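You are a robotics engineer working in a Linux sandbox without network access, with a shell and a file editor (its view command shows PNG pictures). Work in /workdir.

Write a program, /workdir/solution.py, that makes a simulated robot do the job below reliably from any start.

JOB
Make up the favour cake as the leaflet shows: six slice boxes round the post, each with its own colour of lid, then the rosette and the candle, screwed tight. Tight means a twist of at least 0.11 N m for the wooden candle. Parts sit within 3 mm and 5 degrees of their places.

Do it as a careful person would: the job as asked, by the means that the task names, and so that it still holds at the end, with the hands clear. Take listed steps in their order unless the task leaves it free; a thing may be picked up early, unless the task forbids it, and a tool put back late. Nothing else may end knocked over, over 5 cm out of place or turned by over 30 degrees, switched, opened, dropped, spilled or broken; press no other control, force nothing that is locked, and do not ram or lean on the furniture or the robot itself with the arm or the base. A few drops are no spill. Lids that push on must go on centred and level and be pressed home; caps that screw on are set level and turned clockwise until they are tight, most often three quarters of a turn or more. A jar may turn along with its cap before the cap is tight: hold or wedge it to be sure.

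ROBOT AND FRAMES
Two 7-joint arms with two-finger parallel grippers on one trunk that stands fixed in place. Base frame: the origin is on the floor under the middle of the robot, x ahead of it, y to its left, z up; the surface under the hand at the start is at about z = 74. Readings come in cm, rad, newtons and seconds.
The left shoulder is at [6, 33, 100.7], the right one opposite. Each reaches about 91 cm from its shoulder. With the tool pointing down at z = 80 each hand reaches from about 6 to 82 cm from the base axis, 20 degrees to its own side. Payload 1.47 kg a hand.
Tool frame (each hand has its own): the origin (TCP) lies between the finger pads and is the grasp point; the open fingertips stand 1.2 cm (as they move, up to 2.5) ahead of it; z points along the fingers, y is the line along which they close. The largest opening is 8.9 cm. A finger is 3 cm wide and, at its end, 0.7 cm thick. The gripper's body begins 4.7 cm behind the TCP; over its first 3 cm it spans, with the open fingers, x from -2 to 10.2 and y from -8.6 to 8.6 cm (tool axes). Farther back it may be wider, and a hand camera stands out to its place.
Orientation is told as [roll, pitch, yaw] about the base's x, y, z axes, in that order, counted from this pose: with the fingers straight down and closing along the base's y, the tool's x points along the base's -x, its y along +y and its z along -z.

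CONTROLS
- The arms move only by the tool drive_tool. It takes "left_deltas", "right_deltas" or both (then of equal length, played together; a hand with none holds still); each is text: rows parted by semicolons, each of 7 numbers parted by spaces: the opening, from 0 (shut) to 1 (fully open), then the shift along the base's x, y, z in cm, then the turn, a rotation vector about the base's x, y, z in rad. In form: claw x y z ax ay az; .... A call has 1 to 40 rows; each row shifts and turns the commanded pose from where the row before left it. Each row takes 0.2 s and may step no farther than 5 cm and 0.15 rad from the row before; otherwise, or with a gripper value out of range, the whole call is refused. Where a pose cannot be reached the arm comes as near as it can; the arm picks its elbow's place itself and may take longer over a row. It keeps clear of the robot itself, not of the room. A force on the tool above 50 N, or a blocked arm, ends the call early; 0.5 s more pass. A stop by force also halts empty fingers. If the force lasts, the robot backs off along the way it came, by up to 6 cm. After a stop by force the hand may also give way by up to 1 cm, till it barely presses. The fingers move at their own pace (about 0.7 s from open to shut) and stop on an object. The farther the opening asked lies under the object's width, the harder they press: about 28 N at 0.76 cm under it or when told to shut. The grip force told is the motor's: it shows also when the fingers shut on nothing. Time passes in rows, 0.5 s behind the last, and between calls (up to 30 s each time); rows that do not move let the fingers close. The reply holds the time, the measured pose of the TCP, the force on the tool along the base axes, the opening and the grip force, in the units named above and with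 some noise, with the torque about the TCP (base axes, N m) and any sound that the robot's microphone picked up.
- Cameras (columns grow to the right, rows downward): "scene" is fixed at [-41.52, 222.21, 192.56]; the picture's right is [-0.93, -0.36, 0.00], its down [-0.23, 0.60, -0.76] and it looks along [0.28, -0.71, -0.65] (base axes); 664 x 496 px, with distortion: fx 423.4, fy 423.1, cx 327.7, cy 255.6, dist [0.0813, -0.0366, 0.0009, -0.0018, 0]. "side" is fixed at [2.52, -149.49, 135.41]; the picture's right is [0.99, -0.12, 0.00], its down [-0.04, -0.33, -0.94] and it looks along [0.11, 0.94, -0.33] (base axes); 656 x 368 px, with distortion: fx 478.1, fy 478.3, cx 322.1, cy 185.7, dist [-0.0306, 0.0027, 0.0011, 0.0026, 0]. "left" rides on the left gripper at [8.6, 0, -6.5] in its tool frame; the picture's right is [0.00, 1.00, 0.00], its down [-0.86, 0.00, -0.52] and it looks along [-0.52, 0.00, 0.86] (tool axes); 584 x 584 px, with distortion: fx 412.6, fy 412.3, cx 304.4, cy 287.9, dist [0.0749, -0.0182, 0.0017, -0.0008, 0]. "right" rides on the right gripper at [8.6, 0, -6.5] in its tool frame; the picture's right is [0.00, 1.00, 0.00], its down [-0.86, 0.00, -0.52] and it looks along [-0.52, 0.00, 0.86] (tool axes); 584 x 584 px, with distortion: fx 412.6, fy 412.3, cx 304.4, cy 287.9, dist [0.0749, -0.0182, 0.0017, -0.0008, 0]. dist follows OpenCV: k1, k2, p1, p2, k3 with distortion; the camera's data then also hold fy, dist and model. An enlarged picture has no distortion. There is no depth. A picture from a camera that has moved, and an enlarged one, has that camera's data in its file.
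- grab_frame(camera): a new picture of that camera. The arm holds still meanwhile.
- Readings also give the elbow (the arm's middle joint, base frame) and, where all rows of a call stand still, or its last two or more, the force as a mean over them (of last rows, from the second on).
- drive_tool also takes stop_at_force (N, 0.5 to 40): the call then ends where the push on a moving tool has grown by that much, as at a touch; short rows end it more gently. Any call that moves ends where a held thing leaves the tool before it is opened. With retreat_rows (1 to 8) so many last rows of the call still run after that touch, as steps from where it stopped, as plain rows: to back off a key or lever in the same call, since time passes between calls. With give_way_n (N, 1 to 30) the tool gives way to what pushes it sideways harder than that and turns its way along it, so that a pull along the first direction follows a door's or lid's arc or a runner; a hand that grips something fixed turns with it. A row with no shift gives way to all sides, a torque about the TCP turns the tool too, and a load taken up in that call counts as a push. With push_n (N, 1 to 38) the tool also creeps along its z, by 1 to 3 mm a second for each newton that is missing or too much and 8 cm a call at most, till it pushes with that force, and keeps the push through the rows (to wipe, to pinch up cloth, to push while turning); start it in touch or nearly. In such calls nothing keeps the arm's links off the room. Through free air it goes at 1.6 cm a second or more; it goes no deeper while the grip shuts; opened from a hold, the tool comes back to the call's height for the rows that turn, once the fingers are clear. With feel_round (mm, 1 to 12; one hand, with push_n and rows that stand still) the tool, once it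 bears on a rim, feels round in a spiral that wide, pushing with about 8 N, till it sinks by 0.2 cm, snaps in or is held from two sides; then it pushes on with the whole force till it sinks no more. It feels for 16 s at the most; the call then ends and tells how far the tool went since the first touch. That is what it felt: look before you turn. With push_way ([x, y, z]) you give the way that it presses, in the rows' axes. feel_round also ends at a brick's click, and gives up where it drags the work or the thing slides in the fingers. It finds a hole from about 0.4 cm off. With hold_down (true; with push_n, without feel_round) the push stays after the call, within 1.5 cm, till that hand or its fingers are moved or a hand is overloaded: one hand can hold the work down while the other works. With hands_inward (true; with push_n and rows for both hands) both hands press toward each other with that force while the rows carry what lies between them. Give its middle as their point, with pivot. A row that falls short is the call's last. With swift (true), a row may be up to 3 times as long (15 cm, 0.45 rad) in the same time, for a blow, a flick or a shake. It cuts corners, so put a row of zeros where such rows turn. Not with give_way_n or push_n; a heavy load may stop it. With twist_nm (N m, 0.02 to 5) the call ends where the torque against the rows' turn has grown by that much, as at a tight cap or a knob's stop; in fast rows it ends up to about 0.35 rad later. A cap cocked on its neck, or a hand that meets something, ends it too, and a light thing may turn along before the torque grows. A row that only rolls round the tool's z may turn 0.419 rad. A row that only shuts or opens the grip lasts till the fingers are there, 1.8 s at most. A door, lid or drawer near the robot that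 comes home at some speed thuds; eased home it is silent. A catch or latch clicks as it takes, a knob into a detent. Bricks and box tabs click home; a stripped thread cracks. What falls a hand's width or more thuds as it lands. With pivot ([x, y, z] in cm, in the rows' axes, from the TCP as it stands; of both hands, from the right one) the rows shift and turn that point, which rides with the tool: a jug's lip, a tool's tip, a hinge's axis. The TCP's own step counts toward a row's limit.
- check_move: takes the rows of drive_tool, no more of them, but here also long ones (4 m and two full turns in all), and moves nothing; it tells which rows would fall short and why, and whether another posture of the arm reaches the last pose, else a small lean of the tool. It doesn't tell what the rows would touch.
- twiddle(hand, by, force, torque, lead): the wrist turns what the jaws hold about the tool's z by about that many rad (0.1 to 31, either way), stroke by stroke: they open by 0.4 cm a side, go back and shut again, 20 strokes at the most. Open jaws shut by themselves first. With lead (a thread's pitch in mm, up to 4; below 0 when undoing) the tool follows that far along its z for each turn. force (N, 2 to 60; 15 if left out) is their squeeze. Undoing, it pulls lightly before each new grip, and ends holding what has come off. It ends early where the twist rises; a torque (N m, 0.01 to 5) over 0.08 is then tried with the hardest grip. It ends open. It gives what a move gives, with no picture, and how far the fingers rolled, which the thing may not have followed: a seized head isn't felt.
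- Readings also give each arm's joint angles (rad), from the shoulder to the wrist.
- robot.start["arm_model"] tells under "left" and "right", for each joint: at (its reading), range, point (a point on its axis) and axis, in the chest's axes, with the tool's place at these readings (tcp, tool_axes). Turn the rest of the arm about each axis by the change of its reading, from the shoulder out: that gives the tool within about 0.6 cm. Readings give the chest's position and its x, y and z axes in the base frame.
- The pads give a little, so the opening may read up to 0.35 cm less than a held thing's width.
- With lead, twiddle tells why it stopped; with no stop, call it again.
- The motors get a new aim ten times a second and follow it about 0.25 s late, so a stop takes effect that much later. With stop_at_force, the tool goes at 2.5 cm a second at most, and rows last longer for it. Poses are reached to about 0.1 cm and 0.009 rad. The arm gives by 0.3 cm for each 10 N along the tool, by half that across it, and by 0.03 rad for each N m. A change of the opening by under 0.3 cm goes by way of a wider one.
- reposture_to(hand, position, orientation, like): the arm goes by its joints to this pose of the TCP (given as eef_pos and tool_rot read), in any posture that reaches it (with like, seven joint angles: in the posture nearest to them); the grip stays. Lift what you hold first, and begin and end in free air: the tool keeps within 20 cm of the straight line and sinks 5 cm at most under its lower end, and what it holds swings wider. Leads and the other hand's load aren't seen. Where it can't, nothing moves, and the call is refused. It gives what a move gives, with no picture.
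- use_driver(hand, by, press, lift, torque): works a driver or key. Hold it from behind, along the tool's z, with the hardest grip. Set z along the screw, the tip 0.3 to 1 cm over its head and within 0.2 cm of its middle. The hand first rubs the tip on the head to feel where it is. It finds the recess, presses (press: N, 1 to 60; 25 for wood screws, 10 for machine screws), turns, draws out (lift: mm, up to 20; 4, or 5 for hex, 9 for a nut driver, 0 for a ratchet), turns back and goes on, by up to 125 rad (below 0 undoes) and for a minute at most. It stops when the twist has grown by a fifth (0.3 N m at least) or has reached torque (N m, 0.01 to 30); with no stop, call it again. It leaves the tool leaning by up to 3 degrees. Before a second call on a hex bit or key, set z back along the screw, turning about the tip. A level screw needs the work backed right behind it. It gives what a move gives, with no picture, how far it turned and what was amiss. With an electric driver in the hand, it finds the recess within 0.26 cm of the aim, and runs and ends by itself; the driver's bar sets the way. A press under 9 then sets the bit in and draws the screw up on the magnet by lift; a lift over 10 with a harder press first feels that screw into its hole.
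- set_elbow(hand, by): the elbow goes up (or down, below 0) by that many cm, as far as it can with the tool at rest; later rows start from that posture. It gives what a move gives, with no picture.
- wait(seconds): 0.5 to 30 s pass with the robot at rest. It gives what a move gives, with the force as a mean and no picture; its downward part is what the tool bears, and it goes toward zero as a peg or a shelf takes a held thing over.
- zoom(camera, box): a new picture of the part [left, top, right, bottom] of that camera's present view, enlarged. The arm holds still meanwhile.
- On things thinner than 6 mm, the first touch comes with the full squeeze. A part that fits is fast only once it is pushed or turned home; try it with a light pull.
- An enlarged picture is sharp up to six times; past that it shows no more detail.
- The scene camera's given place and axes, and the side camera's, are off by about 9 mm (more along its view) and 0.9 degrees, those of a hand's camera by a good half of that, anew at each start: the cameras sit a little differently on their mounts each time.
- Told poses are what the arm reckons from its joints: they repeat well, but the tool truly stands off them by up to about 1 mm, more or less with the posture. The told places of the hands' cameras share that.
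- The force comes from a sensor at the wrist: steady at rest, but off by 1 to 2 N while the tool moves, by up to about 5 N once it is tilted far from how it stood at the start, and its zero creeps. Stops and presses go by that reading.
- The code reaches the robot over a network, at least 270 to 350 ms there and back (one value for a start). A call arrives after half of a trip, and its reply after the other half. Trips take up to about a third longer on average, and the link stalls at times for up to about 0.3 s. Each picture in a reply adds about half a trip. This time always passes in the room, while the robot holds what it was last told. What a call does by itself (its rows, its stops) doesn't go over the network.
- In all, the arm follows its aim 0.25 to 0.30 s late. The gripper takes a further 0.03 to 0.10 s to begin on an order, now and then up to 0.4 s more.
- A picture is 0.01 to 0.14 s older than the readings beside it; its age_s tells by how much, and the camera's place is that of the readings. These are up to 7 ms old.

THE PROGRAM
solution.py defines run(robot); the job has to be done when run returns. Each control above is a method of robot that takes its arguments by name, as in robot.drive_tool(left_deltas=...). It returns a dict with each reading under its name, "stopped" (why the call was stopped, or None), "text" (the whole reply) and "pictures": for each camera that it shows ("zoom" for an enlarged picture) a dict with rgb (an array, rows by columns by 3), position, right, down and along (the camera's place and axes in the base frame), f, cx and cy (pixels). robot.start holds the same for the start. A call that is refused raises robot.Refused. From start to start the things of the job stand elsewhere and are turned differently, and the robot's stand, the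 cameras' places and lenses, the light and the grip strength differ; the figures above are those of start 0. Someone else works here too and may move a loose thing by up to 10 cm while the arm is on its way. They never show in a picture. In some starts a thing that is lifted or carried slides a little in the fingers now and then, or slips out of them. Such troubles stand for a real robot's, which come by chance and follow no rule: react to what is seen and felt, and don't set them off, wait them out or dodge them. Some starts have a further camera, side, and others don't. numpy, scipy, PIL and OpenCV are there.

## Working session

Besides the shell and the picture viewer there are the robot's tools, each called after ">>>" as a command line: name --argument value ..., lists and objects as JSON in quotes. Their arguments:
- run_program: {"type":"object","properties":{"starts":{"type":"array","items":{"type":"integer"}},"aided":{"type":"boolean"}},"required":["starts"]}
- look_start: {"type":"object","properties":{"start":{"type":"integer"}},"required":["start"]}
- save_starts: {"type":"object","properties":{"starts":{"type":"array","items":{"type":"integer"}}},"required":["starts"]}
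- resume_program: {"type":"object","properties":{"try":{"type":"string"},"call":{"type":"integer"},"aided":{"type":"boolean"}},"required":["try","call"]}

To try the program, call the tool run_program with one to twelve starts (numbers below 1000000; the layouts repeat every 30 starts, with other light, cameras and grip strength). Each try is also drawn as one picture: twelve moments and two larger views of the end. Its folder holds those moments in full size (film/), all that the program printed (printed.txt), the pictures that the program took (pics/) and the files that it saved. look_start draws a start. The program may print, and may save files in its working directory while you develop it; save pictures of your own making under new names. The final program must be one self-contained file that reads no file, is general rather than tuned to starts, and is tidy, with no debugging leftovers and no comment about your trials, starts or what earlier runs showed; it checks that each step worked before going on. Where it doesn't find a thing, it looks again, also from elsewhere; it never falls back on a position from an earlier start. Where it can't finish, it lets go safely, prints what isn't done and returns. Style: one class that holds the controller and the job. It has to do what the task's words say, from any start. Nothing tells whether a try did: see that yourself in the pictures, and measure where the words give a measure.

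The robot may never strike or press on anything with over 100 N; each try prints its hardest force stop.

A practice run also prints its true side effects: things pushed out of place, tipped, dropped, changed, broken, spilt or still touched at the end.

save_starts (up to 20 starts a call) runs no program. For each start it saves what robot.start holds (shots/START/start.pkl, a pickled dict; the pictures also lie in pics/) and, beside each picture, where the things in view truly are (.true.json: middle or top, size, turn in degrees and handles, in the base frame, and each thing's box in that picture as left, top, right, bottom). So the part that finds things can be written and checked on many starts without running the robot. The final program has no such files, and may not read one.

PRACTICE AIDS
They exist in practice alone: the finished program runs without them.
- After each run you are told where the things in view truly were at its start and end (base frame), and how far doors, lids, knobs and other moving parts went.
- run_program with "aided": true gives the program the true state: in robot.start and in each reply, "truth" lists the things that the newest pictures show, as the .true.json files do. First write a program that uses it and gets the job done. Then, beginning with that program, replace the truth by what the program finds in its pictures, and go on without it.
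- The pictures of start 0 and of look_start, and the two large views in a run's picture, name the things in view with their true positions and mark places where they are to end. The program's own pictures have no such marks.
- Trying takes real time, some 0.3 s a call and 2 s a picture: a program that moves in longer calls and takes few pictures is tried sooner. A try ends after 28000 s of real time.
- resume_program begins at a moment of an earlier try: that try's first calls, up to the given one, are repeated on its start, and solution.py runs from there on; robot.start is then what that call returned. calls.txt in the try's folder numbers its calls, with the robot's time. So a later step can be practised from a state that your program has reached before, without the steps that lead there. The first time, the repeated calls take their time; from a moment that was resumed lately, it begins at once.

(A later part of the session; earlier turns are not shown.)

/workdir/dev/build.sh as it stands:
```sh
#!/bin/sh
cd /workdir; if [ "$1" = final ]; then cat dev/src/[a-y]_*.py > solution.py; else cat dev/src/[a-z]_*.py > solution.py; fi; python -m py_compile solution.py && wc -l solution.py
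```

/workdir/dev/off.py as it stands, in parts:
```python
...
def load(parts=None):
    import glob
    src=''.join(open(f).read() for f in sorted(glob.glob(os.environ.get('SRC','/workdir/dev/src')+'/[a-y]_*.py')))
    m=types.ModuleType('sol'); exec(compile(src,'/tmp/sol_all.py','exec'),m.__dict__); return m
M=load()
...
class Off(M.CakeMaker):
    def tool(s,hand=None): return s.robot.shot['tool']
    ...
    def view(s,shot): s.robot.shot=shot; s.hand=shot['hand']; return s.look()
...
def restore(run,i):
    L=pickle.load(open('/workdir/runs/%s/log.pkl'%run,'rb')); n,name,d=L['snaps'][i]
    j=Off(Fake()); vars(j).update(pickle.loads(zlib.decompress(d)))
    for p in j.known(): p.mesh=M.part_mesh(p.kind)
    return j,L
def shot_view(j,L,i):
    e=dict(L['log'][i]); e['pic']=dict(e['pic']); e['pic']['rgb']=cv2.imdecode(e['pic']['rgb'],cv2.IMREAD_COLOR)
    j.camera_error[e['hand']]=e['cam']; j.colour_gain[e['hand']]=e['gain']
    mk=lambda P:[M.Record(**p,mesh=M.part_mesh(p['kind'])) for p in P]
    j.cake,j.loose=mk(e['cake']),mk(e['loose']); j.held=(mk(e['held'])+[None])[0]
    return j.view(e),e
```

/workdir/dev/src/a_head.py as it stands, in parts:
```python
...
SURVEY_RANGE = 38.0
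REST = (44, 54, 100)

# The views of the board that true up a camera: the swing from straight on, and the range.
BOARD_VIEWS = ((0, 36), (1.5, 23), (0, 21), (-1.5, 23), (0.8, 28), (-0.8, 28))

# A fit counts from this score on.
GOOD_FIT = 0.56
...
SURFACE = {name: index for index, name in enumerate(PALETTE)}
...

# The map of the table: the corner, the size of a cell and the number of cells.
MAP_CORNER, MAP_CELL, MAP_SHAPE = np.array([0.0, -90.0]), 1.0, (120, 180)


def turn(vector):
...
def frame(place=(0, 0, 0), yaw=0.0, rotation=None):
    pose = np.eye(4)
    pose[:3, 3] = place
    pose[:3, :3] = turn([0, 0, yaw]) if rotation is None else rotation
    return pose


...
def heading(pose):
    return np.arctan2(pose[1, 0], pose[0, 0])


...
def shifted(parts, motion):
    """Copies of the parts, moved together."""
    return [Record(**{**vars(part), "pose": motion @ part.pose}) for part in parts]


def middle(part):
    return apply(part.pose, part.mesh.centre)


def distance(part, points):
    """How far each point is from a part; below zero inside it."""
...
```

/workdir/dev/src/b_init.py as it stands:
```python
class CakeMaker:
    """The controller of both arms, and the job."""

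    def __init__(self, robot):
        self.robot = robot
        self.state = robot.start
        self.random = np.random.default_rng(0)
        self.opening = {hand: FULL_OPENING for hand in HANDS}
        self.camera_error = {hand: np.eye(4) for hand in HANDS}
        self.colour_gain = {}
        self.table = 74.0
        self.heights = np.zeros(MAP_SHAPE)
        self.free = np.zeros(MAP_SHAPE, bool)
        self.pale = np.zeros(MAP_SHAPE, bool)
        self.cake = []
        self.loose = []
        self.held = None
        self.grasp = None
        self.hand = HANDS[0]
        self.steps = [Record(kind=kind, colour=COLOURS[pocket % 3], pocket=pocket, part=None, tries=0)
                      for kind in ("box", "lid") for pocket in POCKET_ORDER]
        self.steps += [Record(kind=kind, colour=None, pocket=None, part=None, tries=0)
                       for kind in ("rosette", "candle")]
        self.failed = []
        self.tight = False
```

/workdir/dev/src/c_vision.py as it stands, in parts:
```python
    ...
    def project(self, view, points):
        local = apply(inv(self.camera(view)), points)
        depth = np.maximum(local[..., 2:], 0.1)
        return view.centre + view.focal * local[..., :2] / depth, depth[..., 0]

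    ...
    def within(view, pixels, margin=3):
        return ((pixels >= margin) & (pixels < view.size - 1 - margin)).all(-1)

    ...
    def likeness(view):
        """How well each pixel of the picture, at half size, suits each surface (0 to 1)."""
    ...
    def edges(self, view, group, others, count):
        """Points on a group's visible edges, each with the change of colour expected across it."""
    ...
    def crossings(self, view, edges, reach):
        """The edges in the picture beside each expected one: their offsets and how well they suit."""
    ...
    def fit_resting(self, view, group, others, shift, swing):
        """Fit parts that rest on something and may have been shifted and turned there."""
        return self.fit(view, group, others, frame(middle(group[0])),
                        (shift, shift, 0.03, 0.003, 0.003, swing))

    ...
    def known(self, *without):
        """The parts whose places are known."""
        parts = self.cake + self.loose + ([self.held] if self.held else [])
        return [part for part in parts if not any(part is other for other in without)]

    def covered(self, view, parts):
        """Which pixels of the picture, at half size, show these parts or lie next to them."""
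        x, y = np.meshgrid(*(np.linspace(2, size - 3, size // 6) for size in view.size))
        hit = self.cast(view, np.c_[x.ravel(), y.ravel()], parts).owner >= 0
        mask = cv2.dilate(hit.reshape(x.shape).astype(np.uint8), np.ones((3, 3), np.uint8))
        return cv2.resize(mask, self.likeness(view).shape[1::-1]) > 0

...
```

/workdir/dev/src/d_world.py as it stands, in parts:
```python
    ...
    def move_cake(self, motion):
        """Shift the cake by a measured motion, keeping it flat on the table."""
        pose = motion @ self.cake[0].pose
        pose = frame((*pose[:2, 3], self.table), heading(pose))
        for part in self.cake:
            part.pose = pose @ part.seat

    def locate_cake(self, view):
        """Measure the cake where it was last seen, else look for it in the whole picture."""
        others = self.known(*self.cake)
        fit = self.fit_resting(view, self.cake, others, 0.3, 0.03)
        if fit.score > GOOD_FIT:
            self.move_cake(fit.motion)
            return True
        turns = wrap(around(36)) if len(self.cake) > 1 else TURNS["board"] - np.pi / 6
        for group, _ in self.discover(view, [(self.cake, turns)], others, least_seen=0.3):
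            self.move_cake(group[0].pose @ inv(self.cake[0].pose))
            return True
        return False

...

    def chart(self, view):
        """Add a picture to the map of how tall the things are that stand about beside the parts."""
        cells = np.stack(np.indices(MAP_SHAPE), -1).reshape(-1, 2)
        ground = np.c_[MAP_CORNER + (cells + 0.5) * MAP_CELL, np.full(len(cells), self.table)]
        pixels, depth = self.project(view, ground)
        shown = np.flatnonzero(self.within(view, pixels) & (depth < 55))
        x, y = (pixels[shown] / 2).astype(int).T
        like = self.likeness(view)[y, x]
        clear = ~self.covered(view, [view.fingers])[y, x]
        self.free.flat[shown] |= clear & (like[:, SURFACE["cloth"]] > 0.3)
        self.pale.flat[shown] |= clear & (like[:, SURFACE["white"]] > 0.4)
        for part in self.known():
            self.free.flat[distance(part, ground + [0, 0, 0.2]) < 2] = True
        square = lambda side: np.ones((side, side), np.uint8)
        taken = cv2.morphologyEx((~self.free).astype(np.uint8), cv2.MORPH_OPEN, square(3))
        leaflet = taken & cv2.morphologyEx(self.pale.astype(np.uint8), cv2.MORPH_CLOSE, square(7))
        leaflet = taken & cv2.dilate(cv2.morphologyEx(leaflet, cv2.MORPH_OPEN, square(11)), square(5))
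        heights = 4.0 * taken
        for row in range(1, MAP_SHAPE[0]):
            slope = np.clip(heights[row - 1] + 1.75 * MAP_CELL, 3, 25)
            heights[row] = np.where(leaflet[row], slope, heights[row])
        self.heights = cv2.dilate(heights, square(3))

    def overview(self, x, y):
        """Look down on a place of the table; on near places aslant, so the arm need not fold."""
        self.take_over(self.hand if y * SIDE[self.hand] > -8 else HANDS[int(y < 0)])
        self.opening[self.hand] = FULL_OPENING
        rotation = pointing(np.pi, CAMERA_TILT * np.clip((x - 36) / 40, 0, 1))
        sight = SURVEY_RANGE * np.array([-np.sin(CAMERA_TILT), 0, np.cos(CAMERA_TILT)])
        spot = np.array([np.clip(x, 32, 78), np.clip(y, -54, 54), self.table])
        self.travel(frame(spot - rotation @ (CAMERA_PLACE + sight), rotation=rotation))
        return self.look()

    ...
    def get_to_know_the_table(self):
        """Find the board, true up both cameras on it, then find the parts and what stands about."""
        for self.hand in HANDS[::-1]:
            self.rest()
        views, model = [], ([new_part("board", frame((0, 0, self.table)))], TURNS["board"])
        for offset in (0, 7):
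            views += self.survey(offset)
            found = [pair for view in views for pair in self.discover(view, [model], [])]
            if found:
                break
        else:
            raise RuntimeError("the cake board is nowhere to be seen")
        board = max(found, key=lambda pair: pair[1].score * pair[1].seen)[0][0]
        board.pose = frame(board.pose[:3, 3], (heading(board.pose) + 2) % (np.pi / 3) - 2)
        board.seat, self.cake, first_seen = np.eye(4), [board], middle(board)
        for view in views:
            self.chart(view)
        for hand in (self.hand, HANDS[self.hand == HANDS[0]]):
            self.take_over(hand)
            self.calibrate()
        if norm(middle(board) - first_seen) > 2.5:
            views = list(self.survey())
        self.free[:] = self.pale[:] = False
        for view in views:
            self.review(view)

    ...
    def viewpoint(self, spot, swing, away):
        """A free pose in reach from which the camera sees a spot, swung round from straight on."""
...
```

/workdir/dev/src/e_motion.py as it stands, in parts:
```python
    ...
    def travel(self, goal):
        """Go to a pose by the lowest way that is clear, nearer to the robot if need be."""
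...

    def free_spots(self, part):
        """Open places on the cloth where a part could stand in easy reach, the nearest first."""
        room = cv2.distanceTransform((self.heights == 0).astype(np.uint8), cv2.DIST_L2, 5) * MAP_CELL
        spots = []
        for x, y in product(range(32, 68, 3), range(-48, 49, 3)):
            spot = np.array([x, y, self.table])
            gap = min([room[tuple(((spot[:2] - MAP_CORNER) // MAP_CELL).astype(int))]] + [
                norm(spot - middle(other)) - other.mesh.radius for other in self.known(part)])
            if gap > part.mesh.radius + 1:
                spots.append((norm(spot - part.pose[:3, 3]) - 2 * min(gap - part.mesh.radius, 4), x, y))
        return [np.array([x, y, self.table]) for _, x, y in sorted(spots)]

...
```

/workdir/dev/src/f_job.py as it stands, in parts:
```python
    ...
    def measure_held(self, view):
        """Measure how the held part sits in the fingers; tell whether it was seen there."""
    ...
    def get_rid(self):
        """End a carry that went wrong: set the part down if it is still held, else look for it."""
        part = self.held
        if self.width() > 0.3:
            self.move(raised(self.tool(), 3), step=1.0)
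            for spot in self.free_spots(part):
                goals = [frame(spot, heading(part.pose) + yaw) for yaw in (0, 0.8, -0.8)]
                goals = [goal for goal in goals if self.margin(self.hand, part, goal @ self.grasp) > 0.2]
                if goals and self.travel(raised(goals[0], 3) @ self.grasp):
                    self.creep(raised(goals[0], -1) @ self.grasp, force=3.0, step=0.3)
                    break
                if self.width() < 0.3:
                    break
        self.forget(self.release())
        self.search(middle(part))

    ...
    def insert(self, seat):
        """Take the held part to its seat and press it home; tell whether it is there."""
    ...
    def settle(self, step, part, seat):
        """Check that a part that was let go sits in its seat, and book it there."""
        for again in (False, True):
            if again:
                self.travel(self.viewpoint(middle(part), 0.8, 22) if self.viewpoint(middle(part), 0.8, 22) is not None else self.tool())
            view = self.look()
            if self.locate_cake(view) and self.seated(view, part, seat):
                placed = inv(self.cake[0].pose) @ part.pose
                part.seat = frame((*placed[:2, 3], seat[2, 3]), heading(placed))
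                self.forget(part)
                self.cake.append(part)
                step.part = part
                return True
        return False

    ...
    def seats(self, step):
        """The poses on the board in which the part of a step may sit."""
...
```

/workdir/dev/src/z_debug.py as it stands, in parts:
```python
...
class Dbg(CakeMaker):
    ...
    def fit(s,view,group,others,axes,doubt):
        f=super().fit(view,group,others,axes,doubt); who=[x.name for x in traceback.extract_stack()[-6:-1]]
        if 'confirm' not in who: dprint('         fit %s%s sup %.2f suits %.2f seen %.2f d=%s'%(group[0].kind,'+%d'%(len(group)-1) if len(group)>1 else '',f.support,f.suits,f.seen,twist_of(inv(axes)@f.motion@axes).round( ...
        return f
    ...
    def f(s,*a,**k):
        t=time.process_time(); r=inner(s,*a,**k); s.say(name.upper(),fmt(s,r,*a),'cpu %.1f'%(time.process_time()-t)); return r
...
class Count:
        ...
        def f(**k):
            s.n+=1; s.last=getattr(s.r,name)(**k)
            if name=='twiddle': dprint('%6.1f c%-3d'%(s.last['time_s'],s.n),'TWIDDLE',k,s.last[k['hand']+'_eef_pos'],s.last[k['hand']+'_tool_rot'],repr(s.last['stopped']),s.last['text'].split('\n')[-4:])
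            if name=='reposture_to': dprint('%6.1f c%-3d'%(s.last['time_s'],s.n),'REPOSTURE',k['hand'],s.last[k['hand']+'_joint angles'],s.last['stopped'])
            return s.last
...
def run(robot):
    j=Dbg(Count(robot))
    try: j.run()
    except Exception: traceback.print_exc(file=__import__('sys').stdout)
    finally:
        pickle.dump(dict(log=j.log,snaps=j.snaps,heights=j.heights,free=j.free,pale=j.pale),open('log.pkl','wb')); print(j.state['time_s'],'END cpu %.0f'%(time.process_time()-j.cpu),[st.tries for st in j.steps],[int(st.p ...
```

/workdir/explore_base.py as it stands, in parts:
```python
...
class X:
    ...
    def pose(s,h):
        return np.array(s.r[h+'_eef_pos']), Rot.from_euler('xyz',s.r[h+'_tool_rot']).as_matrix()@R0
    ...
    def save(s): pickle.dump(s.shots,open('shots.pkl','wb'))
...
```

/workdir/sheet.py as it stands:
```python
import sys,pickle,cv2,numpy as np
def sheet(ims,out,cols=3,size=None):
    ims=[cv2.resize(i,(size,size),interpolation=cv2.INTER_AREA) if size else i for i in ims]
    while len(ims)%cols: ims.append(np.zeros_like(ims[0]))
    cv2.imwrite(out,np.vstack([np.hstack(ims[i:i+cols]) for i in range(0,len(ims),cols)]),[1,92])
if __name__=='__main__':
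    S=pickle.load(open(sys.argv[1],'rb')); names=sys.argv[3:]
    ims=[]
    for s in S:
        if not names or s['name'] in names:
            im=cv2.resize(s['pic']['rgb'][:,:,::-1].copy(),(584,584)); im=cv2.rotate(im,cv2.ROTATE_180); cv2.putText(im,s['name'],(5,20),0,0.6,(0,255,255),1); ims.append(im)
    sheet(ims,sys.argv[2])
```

View /tmp/a.png

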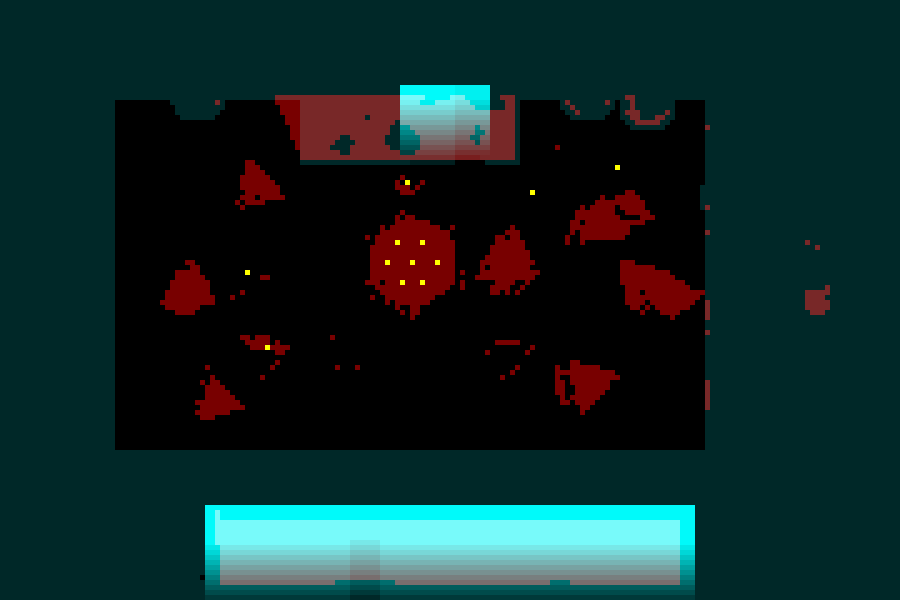

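```bash
cd /workdir; cat > dev/showfit.py <<'EOF'
import sys; sys.path.insert(0,'/workdir/dev')
from off import *
# usage: showfit.py RUN what(cake|held|none) idx...
j,L=restore(sys.argv[1],0); top=[];bot=[]
for i in map(int,sys.argv[3:]):
    v,e=shot_view(j,L,i); g=j.cake if sys.argv[2]=='cake' else [j.held]
    im=np.clip(255*(np.clip(v.rgb[:,:,::-1],0,255)/255)**0.8,0,255).astype(np.uint8); top.append(im.copy())
    if sys.argv[2]=='none': continue
    if sys.argv[2]=='cake': f=j.fit_resting(v,g,j.known(*g),0.3,0.03); g=M.shifted(g,f.motion); print(i,f.support,f.suits,f.seen); oth=j.known(*j.cake)
    else: print(i,j.measure_held(v) if not setattr(j,'grasp',np.linalg.inv(j.held.pose)@j.tool()) else 0); oth=j.known(j.held)
    ed=j.edges(v,g,oth,600); o,s=j.crossings(v,ed,5); w=(s*np.exp(-0.5*(o/1.2)**2)).max(1)
    for q,ww in zip(ed.pixels,w): cv2.circle(im,tuple(q.round().astype(int)),1,(0,int(255*ww),int(255*(1-ww))),-1)
    bot.append(im)
cv2.imwrite('/tmp/a.png',np.vstack([np.hstack(top)]+([np.hstack(bot)] if bot else [])))
EOF
python dev/showfit.py 016_start5 cake 28 29
```

```text
28 0.5077023956103444 0.5923821120775887 0.21656050955414013
29 0.6902785165369956 0.8209880847566923 0.43238993710691825
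```

View /tmp/a.png

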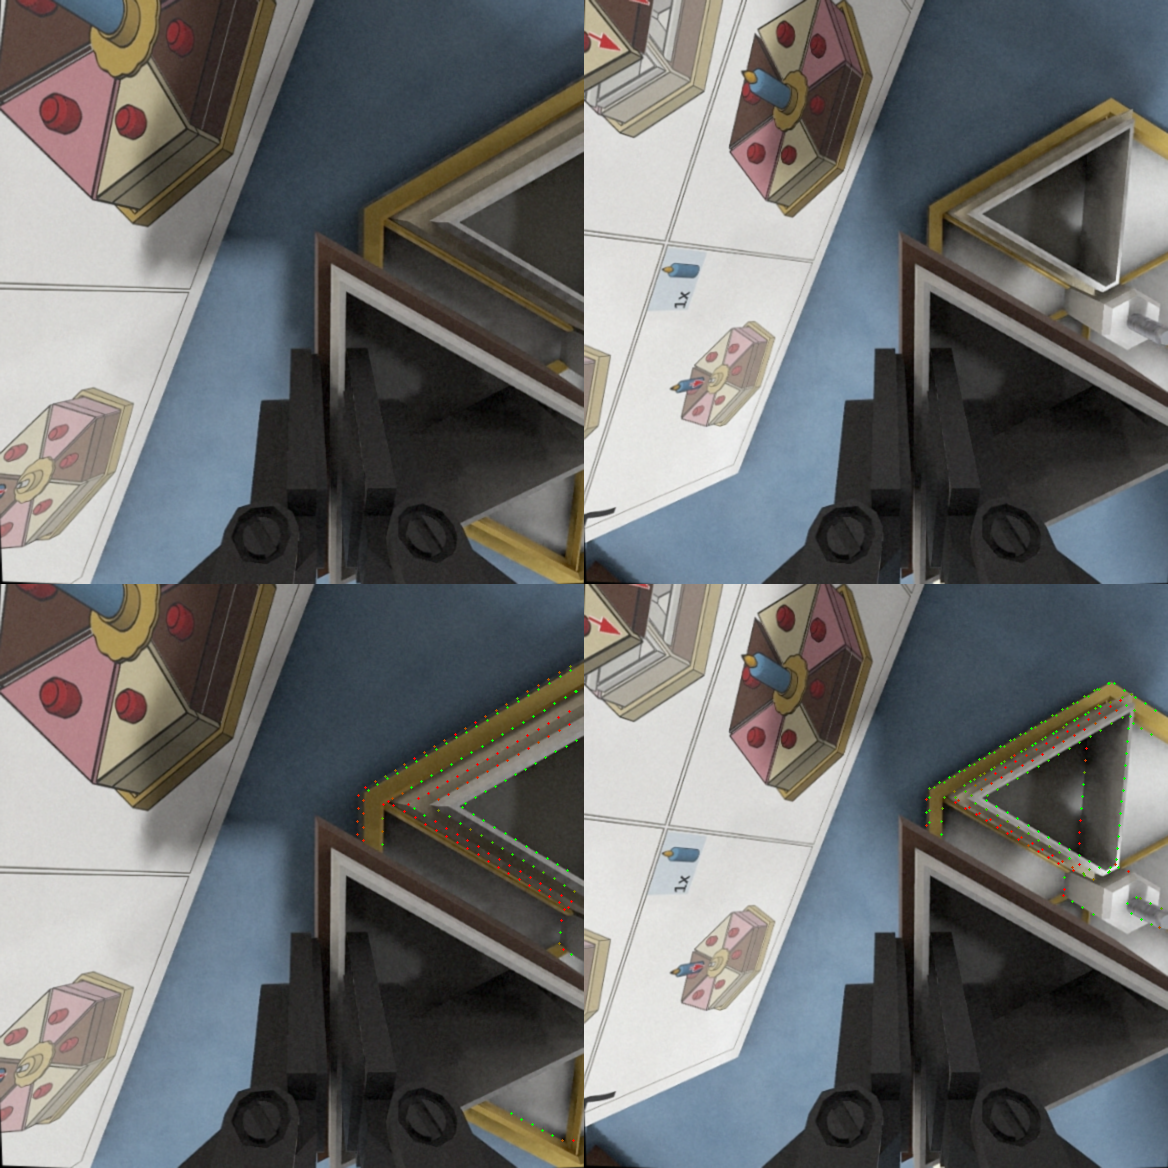

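```bash
cd /workdir; sed -i 's|\* ((peak > before) \& (peak >= after)) \* np.clip(peak / 10, 0, 1))|* ((peak > before) \& (peak >= after))\n                 * np.clip(peak / (2 + 0.06 * rgb[:, 3:-3].mean(2)), 0, 1))|' dev/src/c_vision.py; grep -n "peak /" dev/src/c_vision.py; python dev/showfit.py 016_start5 cake 28 29
cat > /tmp/cake_eval.py <<'EOF'
import sys; sys.path.insert(0,'/workdir/dev')
from off import *
rng=np.random.default_rng(0); R=[]
for run in sys.argv[2:]:
    j,L=restore(run,0)
    for i,e in enumerate(L['log']):
        if e['name'] not in('line_up','insert'): continue
        v,e=shot_view(j,L,i); o=j.known(*j.cake); f=j.fit_resting(v,j.cake,o,0.3,0.03); R.append((0,f.support,f.suits,f.seen,np.linalg.norm((f.motion@j.cake[0].pose-j.cake[0].pose)[:2,3]),len(j.cake)))
        T=f.motion@j.cake[0].pose; d=rng.uniform(1.5,10); a=rng.uniform(0,6.3)
        j.move_cake(M.frame((d*np.cos(a),d*np.sin(a),0))@f.motion); f=j.fit_resting(v,j.cake,o,0.3,0.03)
        R.append((np.linalg.norm((f.motion@j.cake[0].pose-T)[:2,3]),f.support,f.suits,f.seen,np.linalg.norm((f.motion@j.cake[0].pose-j.cake[0].pose)[:2,3]),len(j.cake)))
np.save(sys.argv[1],R)
EOF
(python /tmp/cake_eval.py /tmp/c1.npy 016_start4 016_start5 010_start1 & python /tmp/cake_eval.py /tmp/c2.npy 016_start6 016_start7 010_start2; wait); python - <<'EOF'
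import numpy as np
R=np.r_[np.load('/tmp/c1.npy'),np.load('/tmp/c2.npy')]; sc=np.sqrt(R[:,1]*R[:,2]); t=R[:,0]==0; f=R[:,0]>0.6
print(t.sum(),'true',np.percentile(sc[t],[0,1,5,50]).round(2),'sup',np.percentile(R[t,1],[0,1,5,50]).round(2),'seen',np.percentile(R[t,3],[0,1,5,50]).round(2))
print(f.sum(),'false',np.percentile(sc[f],[50,90,99,100]).round(2),'sup',np.percentile(R[f,1],[50,90,99,100]).round(2))
print(np.c_[R,sc][f&(sc>0.45)].round(2))
EOF
```

```text
197:                 * np.clip(peak / (2 + 0.06 * rgb[:, 3:-3].mean(2)), 0, 1))
28 0.5106618509165441 0.5923821120775887 0.21656050955414013
29 0.6903519792604337 0.8209880847566923 0.43238993710691825
266 true [0.54 0.55 0.69 0.77] sup [0.49 0.5  0.6  0.72] seen [0.13 0.16 0.19 0.35]
266 false [0.13 0.29 0.44 0.53] sup [0.06 0.18 0.33 0.46]
[[1.67 0.4  0.63 0.33 0.24 3.   0.5 ]
 [3.02 0.46 0.61 0.38 0.53 1.   0.53]]
```

```bash
cd /workdir; sed -n '/c153 /,/c163 /p' runs/016_start6/log.txt | cut -c1-230; sed -n '/c158 /,/c161 PICK/p' runs/016_start5/log.txt | cut -c1-200; grep -c . runs/016_start6/calls.txt; python - <<'EOF'
import re,glob
# in-hand slides: big accepted in-hand corrections
for f in sorted(glob.glob('/workdir/runs/016*/log.txt')):
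    L=open(f).read().split('\n'); ctx=''
    for i,l in enumerate(L):
        if 'look #' in l: ctx=l
        m=re.match(r'\s+fit (box|lid|rosette|candle) sup ([\d.]+).*d=\[(.*?)\]',l)
        if m and ('line_up' in ctx or 'insert' in ctx):
            d=[float(x) for x in m[3].split(',')]
            if max(map(abs,d[:3]))>0.2 or max(map(abs,d[3:5]))>0.04: print(f.split('/')[-2],ctx[:40],l[8:170])
EOF
```

```text
 333.2 c153 drive l 11 {'stop_at_force': 4.0} [54.04, 23.33, 78.49] F [-0.2, -0.1, 0.0] Tz 0.0 yaw 0.705 ff 0.1 w 2.2 q [0.7, 0.4, -0.5, -2.5]  
 334.7 c154 drive l 2  [54.02, 23.32, 78.49] F [-0.1, 0.1, -0.2] Tz 0.0 yaw 0.705 ff 27.2 w 0.56 q [0.7, 0.4, -0.5, -2.5]  
 336.5 c155 drive l 4  [54.04, 23.48, 80.99] F [0.0, 0.0, -0.8] Tz -0.01 yaw 0.707 ff 26.4 w 0.56 q [0.7, 0.3, -0.5, -2.4]  
 336.5 c156 look #54 pick left
         fit box sup 0.78 suits 0.83 seen 0.71 d=[-0.069, 0.111, 0.005, 0.003, -0.0, -0.001] [brown err [-0.04  0.12  0.06] yaw 0.6 tilt 0.3/0]
         fit box sup 0.78 suits 0.83 seen 0.71 d=[-0.091, 0.103, 0.035, 0.007, -0.002, 0.0] [brown err [-0.02  0.13  0.05] yaw 0.5 tilt 0.5/0]
         fit box sup 0.79 suits 0.83 seen 0.71 d=[-0.102, 0.101, 0.054, 0.01, -0.003, 0.001] [brown err [-0.01  0.13  0.04] yaw 0.4 tilt 0.7/0]
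 336.5 c156 PICK brown box left lean 0 cost 2.4 -> True cpu 0.6
 339.4 c157 drive l 19  [53.33, 14.97, 85.94] F [-0.8, -2.2, -0.3] Tz -0.01 yaw 0.981 ff 22.8 w 0.0 q [0.9, 0.3, -0.5, -1.9] STOP stopped in row 7 (left hand): the held thing left the tool; the commanded pose is now the measured o
 339.4 c157 MISS [ 1.97 32.03  4.07] 1.175
 339.4 c157 INSERT -> False missing [] cpu 0.1
 340.9 c158 drive l 2  [53.52, 15.42, 85.92] F [-0.1, 0.0, -0.3] Tz 0.0 yaw 0.986 ff 0.2 w 2.2 q [0.9, 0.3, -0.5, -1.9]  
 342.9 c159 drive l 6  [53.49, 15.53, 94.92] F [0.0, 0.0, -0.3] Tz -0.01 yaw 0.986 ff 0.1 w 2.2 q [0.9, 0.2, -0.5, -1.9]  
 347.7 c160 drive l 19  [57.66, 13.29, 101.92] F [0.0, 0.2, 0.0] Tz 0.0 yaw -3.142 ff 0.0 w 8.88 q [1.1, 0.1, -0.7, 0.4]  
 347.7 c161 look #55 overview left
 347.7 c161 found in #55 box brown [56.  21.8 74. ] tilt 0 sup 0.77 suits 0.73 seen 1.00 [brown err [-0.1   0.06  0.03] yaw -0.2 tilt 0.0/0]
 347.7 c161 SEARCH -> None missing [] cpu 1.2
 347.7 c161 GET_RID -> None missing [] cpu 1.2
 347.7 c161 SNAP 7 brown box
 354.3 c162 drive l 20  [53.79, 24.16, 87.48] F [0.0, 0.0, -0.1] Tz 0.0 yaw 0.73 ff 0.0 w 2.24 q [0.7, 0.2, -0.6, -2.3]  
 355.6 c163 drive l 2  [53.93, 24.1, 87.5] F [-0.1, 0.0, 0.0] Tz -0.01 yaw 0.731 ff 0.1 w 2.24 q [0.7, 0.2, -0.6, -2.3]  
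 347.8 c158 drive r 4  [76.57, -45.34, 83.46] F [-0.2, 0.4, 0.0] Tz 0.0 yaw 1.009 ff 0.1 w 2.21 q [-0.0, 1.1, -0.5, 1.7]  
 350.8 c159 drive r 11 {'stop_at_force': 4.0} [76.96, -44.77, 79.17] F [-0.4, -0.1, 0.7] Tz 0.01 yaw 1.007 ff 0.1 w 2.21 q [-0.0, 1.1, -0.4, 1.7] STOP stopped in row 11 (right hand): the force on the 
 350.8 c159 MISS [-0.09 -0.1   0.53] 0.004
 353.0 c160 drive r 6  [76.07, -46.05, 88.06] F [-0.1, 0.2, 0.0] Tz 0.01 yaw 1.009 ff 0.1 w 2.21 q [-0.0, 1.0, -0.5, 1.7]  
 353.0 c161 look #58 pick right
 353.0 c161 found in #58 box cream [ 75.7 -39.8  74. ] tilt 0 sup 0.85 suits 0.88 seen 0.94 [cream err [0.16 0.04 0.04] yaw -0.4 tilt 0.1/0]
 353.0 c161 PICK cream box right lean 10 cost 5.7 -> False cpu 1.7
346
016_start4  409.6 c191 look #64 line_up left  fit box sup 0.73 suits 0.86 seen 0.70 d=[0.015, -0.155, 0.364, 0.006, 0.009, -0.0] [brown err [0.03 0.03 0.06] yaw -0.4 tilt 0.5/1]
016_start4  409.6 c191 look #64 line_up left  fit box sup 0.74 suits 0.86 seen 0.70 d=[-0.003, -0.166, 0.401, 0.012, 0.007, 0.001] [brown err [0.04 0.05 0.05] yaw -0.5 tilt 0.6/1]
016_start6  279.2 c128 look #46 line_up right  fit box sup 0.84 suits 0.83 seen 0.69 d=[-0.229, -0.142, 0.032, 0.005, -0.009, -0.001] [cream err [-0.08 -0.3   0.03] yaw -0.2 tilt 0.3/0]
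```

```bash
cd /workdir; cat > dev/ed.py <<'EOF'
def sub(p,old,new):
    p='/workdir/dev/src/'+p; s=open(p).read(); assert s.count(old)>=1,(p,old); open(p,'w').write(s.replace(old,new))
def between(p,a,b,new):
    p='/workdir/dev/src/'+p; s=open(p).read(); i=s.index(a); k=s.index(b,i) if b else len(s); open(p,'w').write(s[:i]+new+s[k:])
EOF
python - <<'EOF'
import sys; sys.path.insert(0,'/workdir/dev')
from ed import *
between('d_world.py',"    def chart(self, view):","    def overview",'''    def chart(self, view):
        """Add a picture to the map of how tall the things are that stand about beside the parts.

        What is not bare cloth counts as a low thing, but whatever hides the far side of the table
        counts as a board that leans back, as the leaflet does.
        """
        places = MAP_CORNER + (np.stack(np.indices(MAP_SHAPE), -1) + 0.5) * MAP_CELL
        ground = np.c_[places.reshape(-1, 2), np.full(self.free.size, self.table)]
        pixels, depth = self.project(view, ground)
        shown = np.flatnonzero(self.within(view, pixels) & (depth < 55))
        x, y = (pixels[shown] / 2).astype(int).T
        self.free.flat[shown] |= ((self.likeness(view)[y, x, SURFACE["cloth"]] > 0.3)
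                                  & ~self.covered(view, [view.fingers])[y, x])
        for part in self.known():
            self.free.flat[distance(part, ground + [0, 0, 0.2]) < 2] = True
        square = np.ones((3, 3), np.uint8)
        free = cv2.morphologyEx(self.free.astype(np.uint8), cv2.MORPH_CLOSE, square)
        ahead = places[..., 0]
        open_cloth = cv2.morphologyEx(free, cv2.MORPH_OPEN, square, iterations=4)
        foot = np.maximum((ahead * open_cloth).max(0), FAR_SIDE)
        heights = np.where(free, 0, np.clip(1.75 * (ahead - foot) + 2, 4, 26))
        self.heights = cv2.dilate(heights, square)

''')
sub('d_world.py',"self.free[:] = self.pale[:] = False","self.free[:] = False")
sub('b_init.py',"        self.pale = np.zeros(MAP_SHAPE, bool)\n","")
sub('z_debug.py',",pale=j.pale","")
sub('a_head.py',"# The map of the table: the corner, the size of a cell and the number of cells.\n","# The map of the table: the corner, the size of a cell, the number of cells, and its far side.\n")
sub('a_head.py',"1.0, (120, 180)\n","1.0, (120, 180)\nFAR_SIDE = 65\n")
sub('d_world.py',"""        if fit.score > GOOD_FIT:
            self.move_cake(fit.motion)""","""        if fit.score > GOOD_FIT - 0.08:
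            self.move_cake(fit.motion)""")
between('e_motion.py',"    def free_spots",None,'''    def free_spots(self, part, near):
        """Open places on the cloth where a part could stand, those near a point first."""
        room = cv2.distanceTransform((self.heights == 0).astype(np.uint8), cv2.DIST_L2, 5) * MAP_CELL
        spots = []
        for x, y in product(range(32, 68, 3), range(-48, 49, 3)):
            spot = np.array([x, y, self.table])
            gap = min([room[tuple(((spot[:2] - MAP_CORNER) // MAP_CELL).astype(int))]] + [
                norm(spot - middle(other)) - other.mesh.radius for other in self.known(part)])
            if gap > part.mesh.radius + 1:
                spots.append((norm(spot - near) - 2 * min(gap - part.mesh.radius, 4), x, y))
        return [np.array([x, y, self.table]) for _, x, y in sorted(spots)]

    def plan_stopover(self, part, goals, most_lean):
        """A plan that sets a part down where it can be grasped afresh for one of the goals."""
        start = part.pose
        spots = self.free_spots(part, start[:3, 3])[:6] + self.free_spots(part, COMMON_GROUND)[:30]
        for spot, yaw in product(spots, (0, 0.8, -0.8, 1.9, -1.9)):
            part.pose = stopover = frame(spot, heading(start) + yaw)
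            onward = self.plan(part, goals, min(most_lean, 0.2))
            part.pose = start
            plan = onward and self.plan(part, [stopover], np.pi)
            if plan:
                return plan, stopover
        return None, None

''')
sub('a_head.py',"REST = (44, 54, 100)\n","REST = (44, 54, 100)\n\n# The middle of the part of the table that both hands reach with ease.\nCOMMON_GROUND = np.array([50, 0, 74])\n")
sub('f_job.py',"self.free_spots(part):","self.free_spots(part, part.pose[:3, 3]):")
EOF
cat > /tmp/v.py <<'EOF'
import sys; sys.path.insert(0,'/workdir/dev')
from off import *
ims=[]
for run in ('016_start4','016_start5','016_start6','016_start7'):
    j,L=restore(run,0); known=(j.cake,j.loose); j.free[:]=False
    for i,e in enumerate(L['log'][:12]):
        cam=dict(j.camera_error); v,e=shot_view(j,L,i); j.camera_error=cam; j.cake,j.loose=known; j.chart(v)
    h=np.clip(j.heights*10,0,255).astype(np.uint8); im=cv2.merge([h,h,h])
    for q in j.known(): x,y=(M.middle(q)[:2]-M.MAP_CORNER).astype(int); im[x,y]=(0,255,255)
    ims.append(cv2.resize(im[::-1,::-1],None,fx=3,fy=3,interpolation=0))
cv2.imwrite('/tmp/a.png',np.vstack([np.hstack(ims[:2]),np.hstack(ims[2:])]))
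j,L=restore('016_start4',-1); p=[p for p in j.loose if p.kind=='lid' and p.colour=='pink'][0]; st=[s for s in j.steps if s.part is None][0]
t=time.time(); print(j.plan_stopover(p,[j.cake[0].pose@s for s in j.seats(st)],0.36),time.time()-t)
EOF
python /tmp/v.py
```

```text
(namespace(hand='right', grasp=array([[ 0.8365163 , -0.25881905,  0.48296291,  0.54552764],
       [-0.22414387, -0.96592583, -0.12940952,  0.1217755 ],
       [ 0.5       ,  0.        , -0.8660254 ,  4.68993754],
       [ 0.        ,  0.        ,  0.        ,  1.        ]]), goal=0, cost=np.float64(8.133615482074207)), array([[ 0.977187 , -0.2123807,  0.       , 50.       ],
       [ 0.2123807,  0.977187 ,  0.       ,  0.       ],
       [ 0.       ,  0.       ,  1.       , 74.       ],
       [ 0.       ,  0.       ,  0.       ,  1.       ]])) 2.957014799118042
```

View /tmp/a.png

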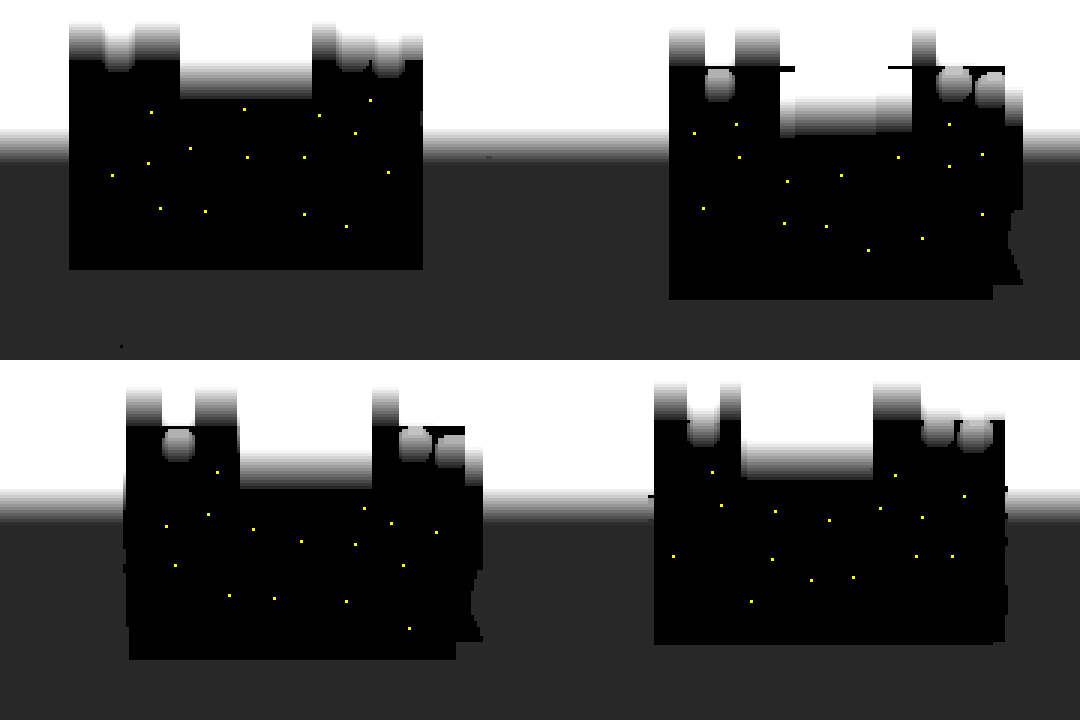

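```bash
cd /workdir; python - <<'EOF'
import sys; sys.path.insert(0,'/workdir/dev')
from ed import *
sub('d_world.py',"""        foot = np.maximum((ahead * open_cloth).max(0), FAR_SIDE)
""","""        foot = (ahead * open_cloth).max(0)
        foot = np.maximum(np.where(foot > 0, foot, foot.max()), FAR_SIDE)
""")
sub('f_job.py',"""            if again:
                self.travel(self.viewpoint(middle(part), 0.8, 22) if self.viewpoint(middle(part), 0.8, 22) is not None else self.tool())
""","""            pose = self.viewpoint(middle(part), 0, 22) if again else None
            if pose is not None:
                self.travel(pose)
""")
EOF
sh dev/build.sh
```

```text
1443 solution.py
```

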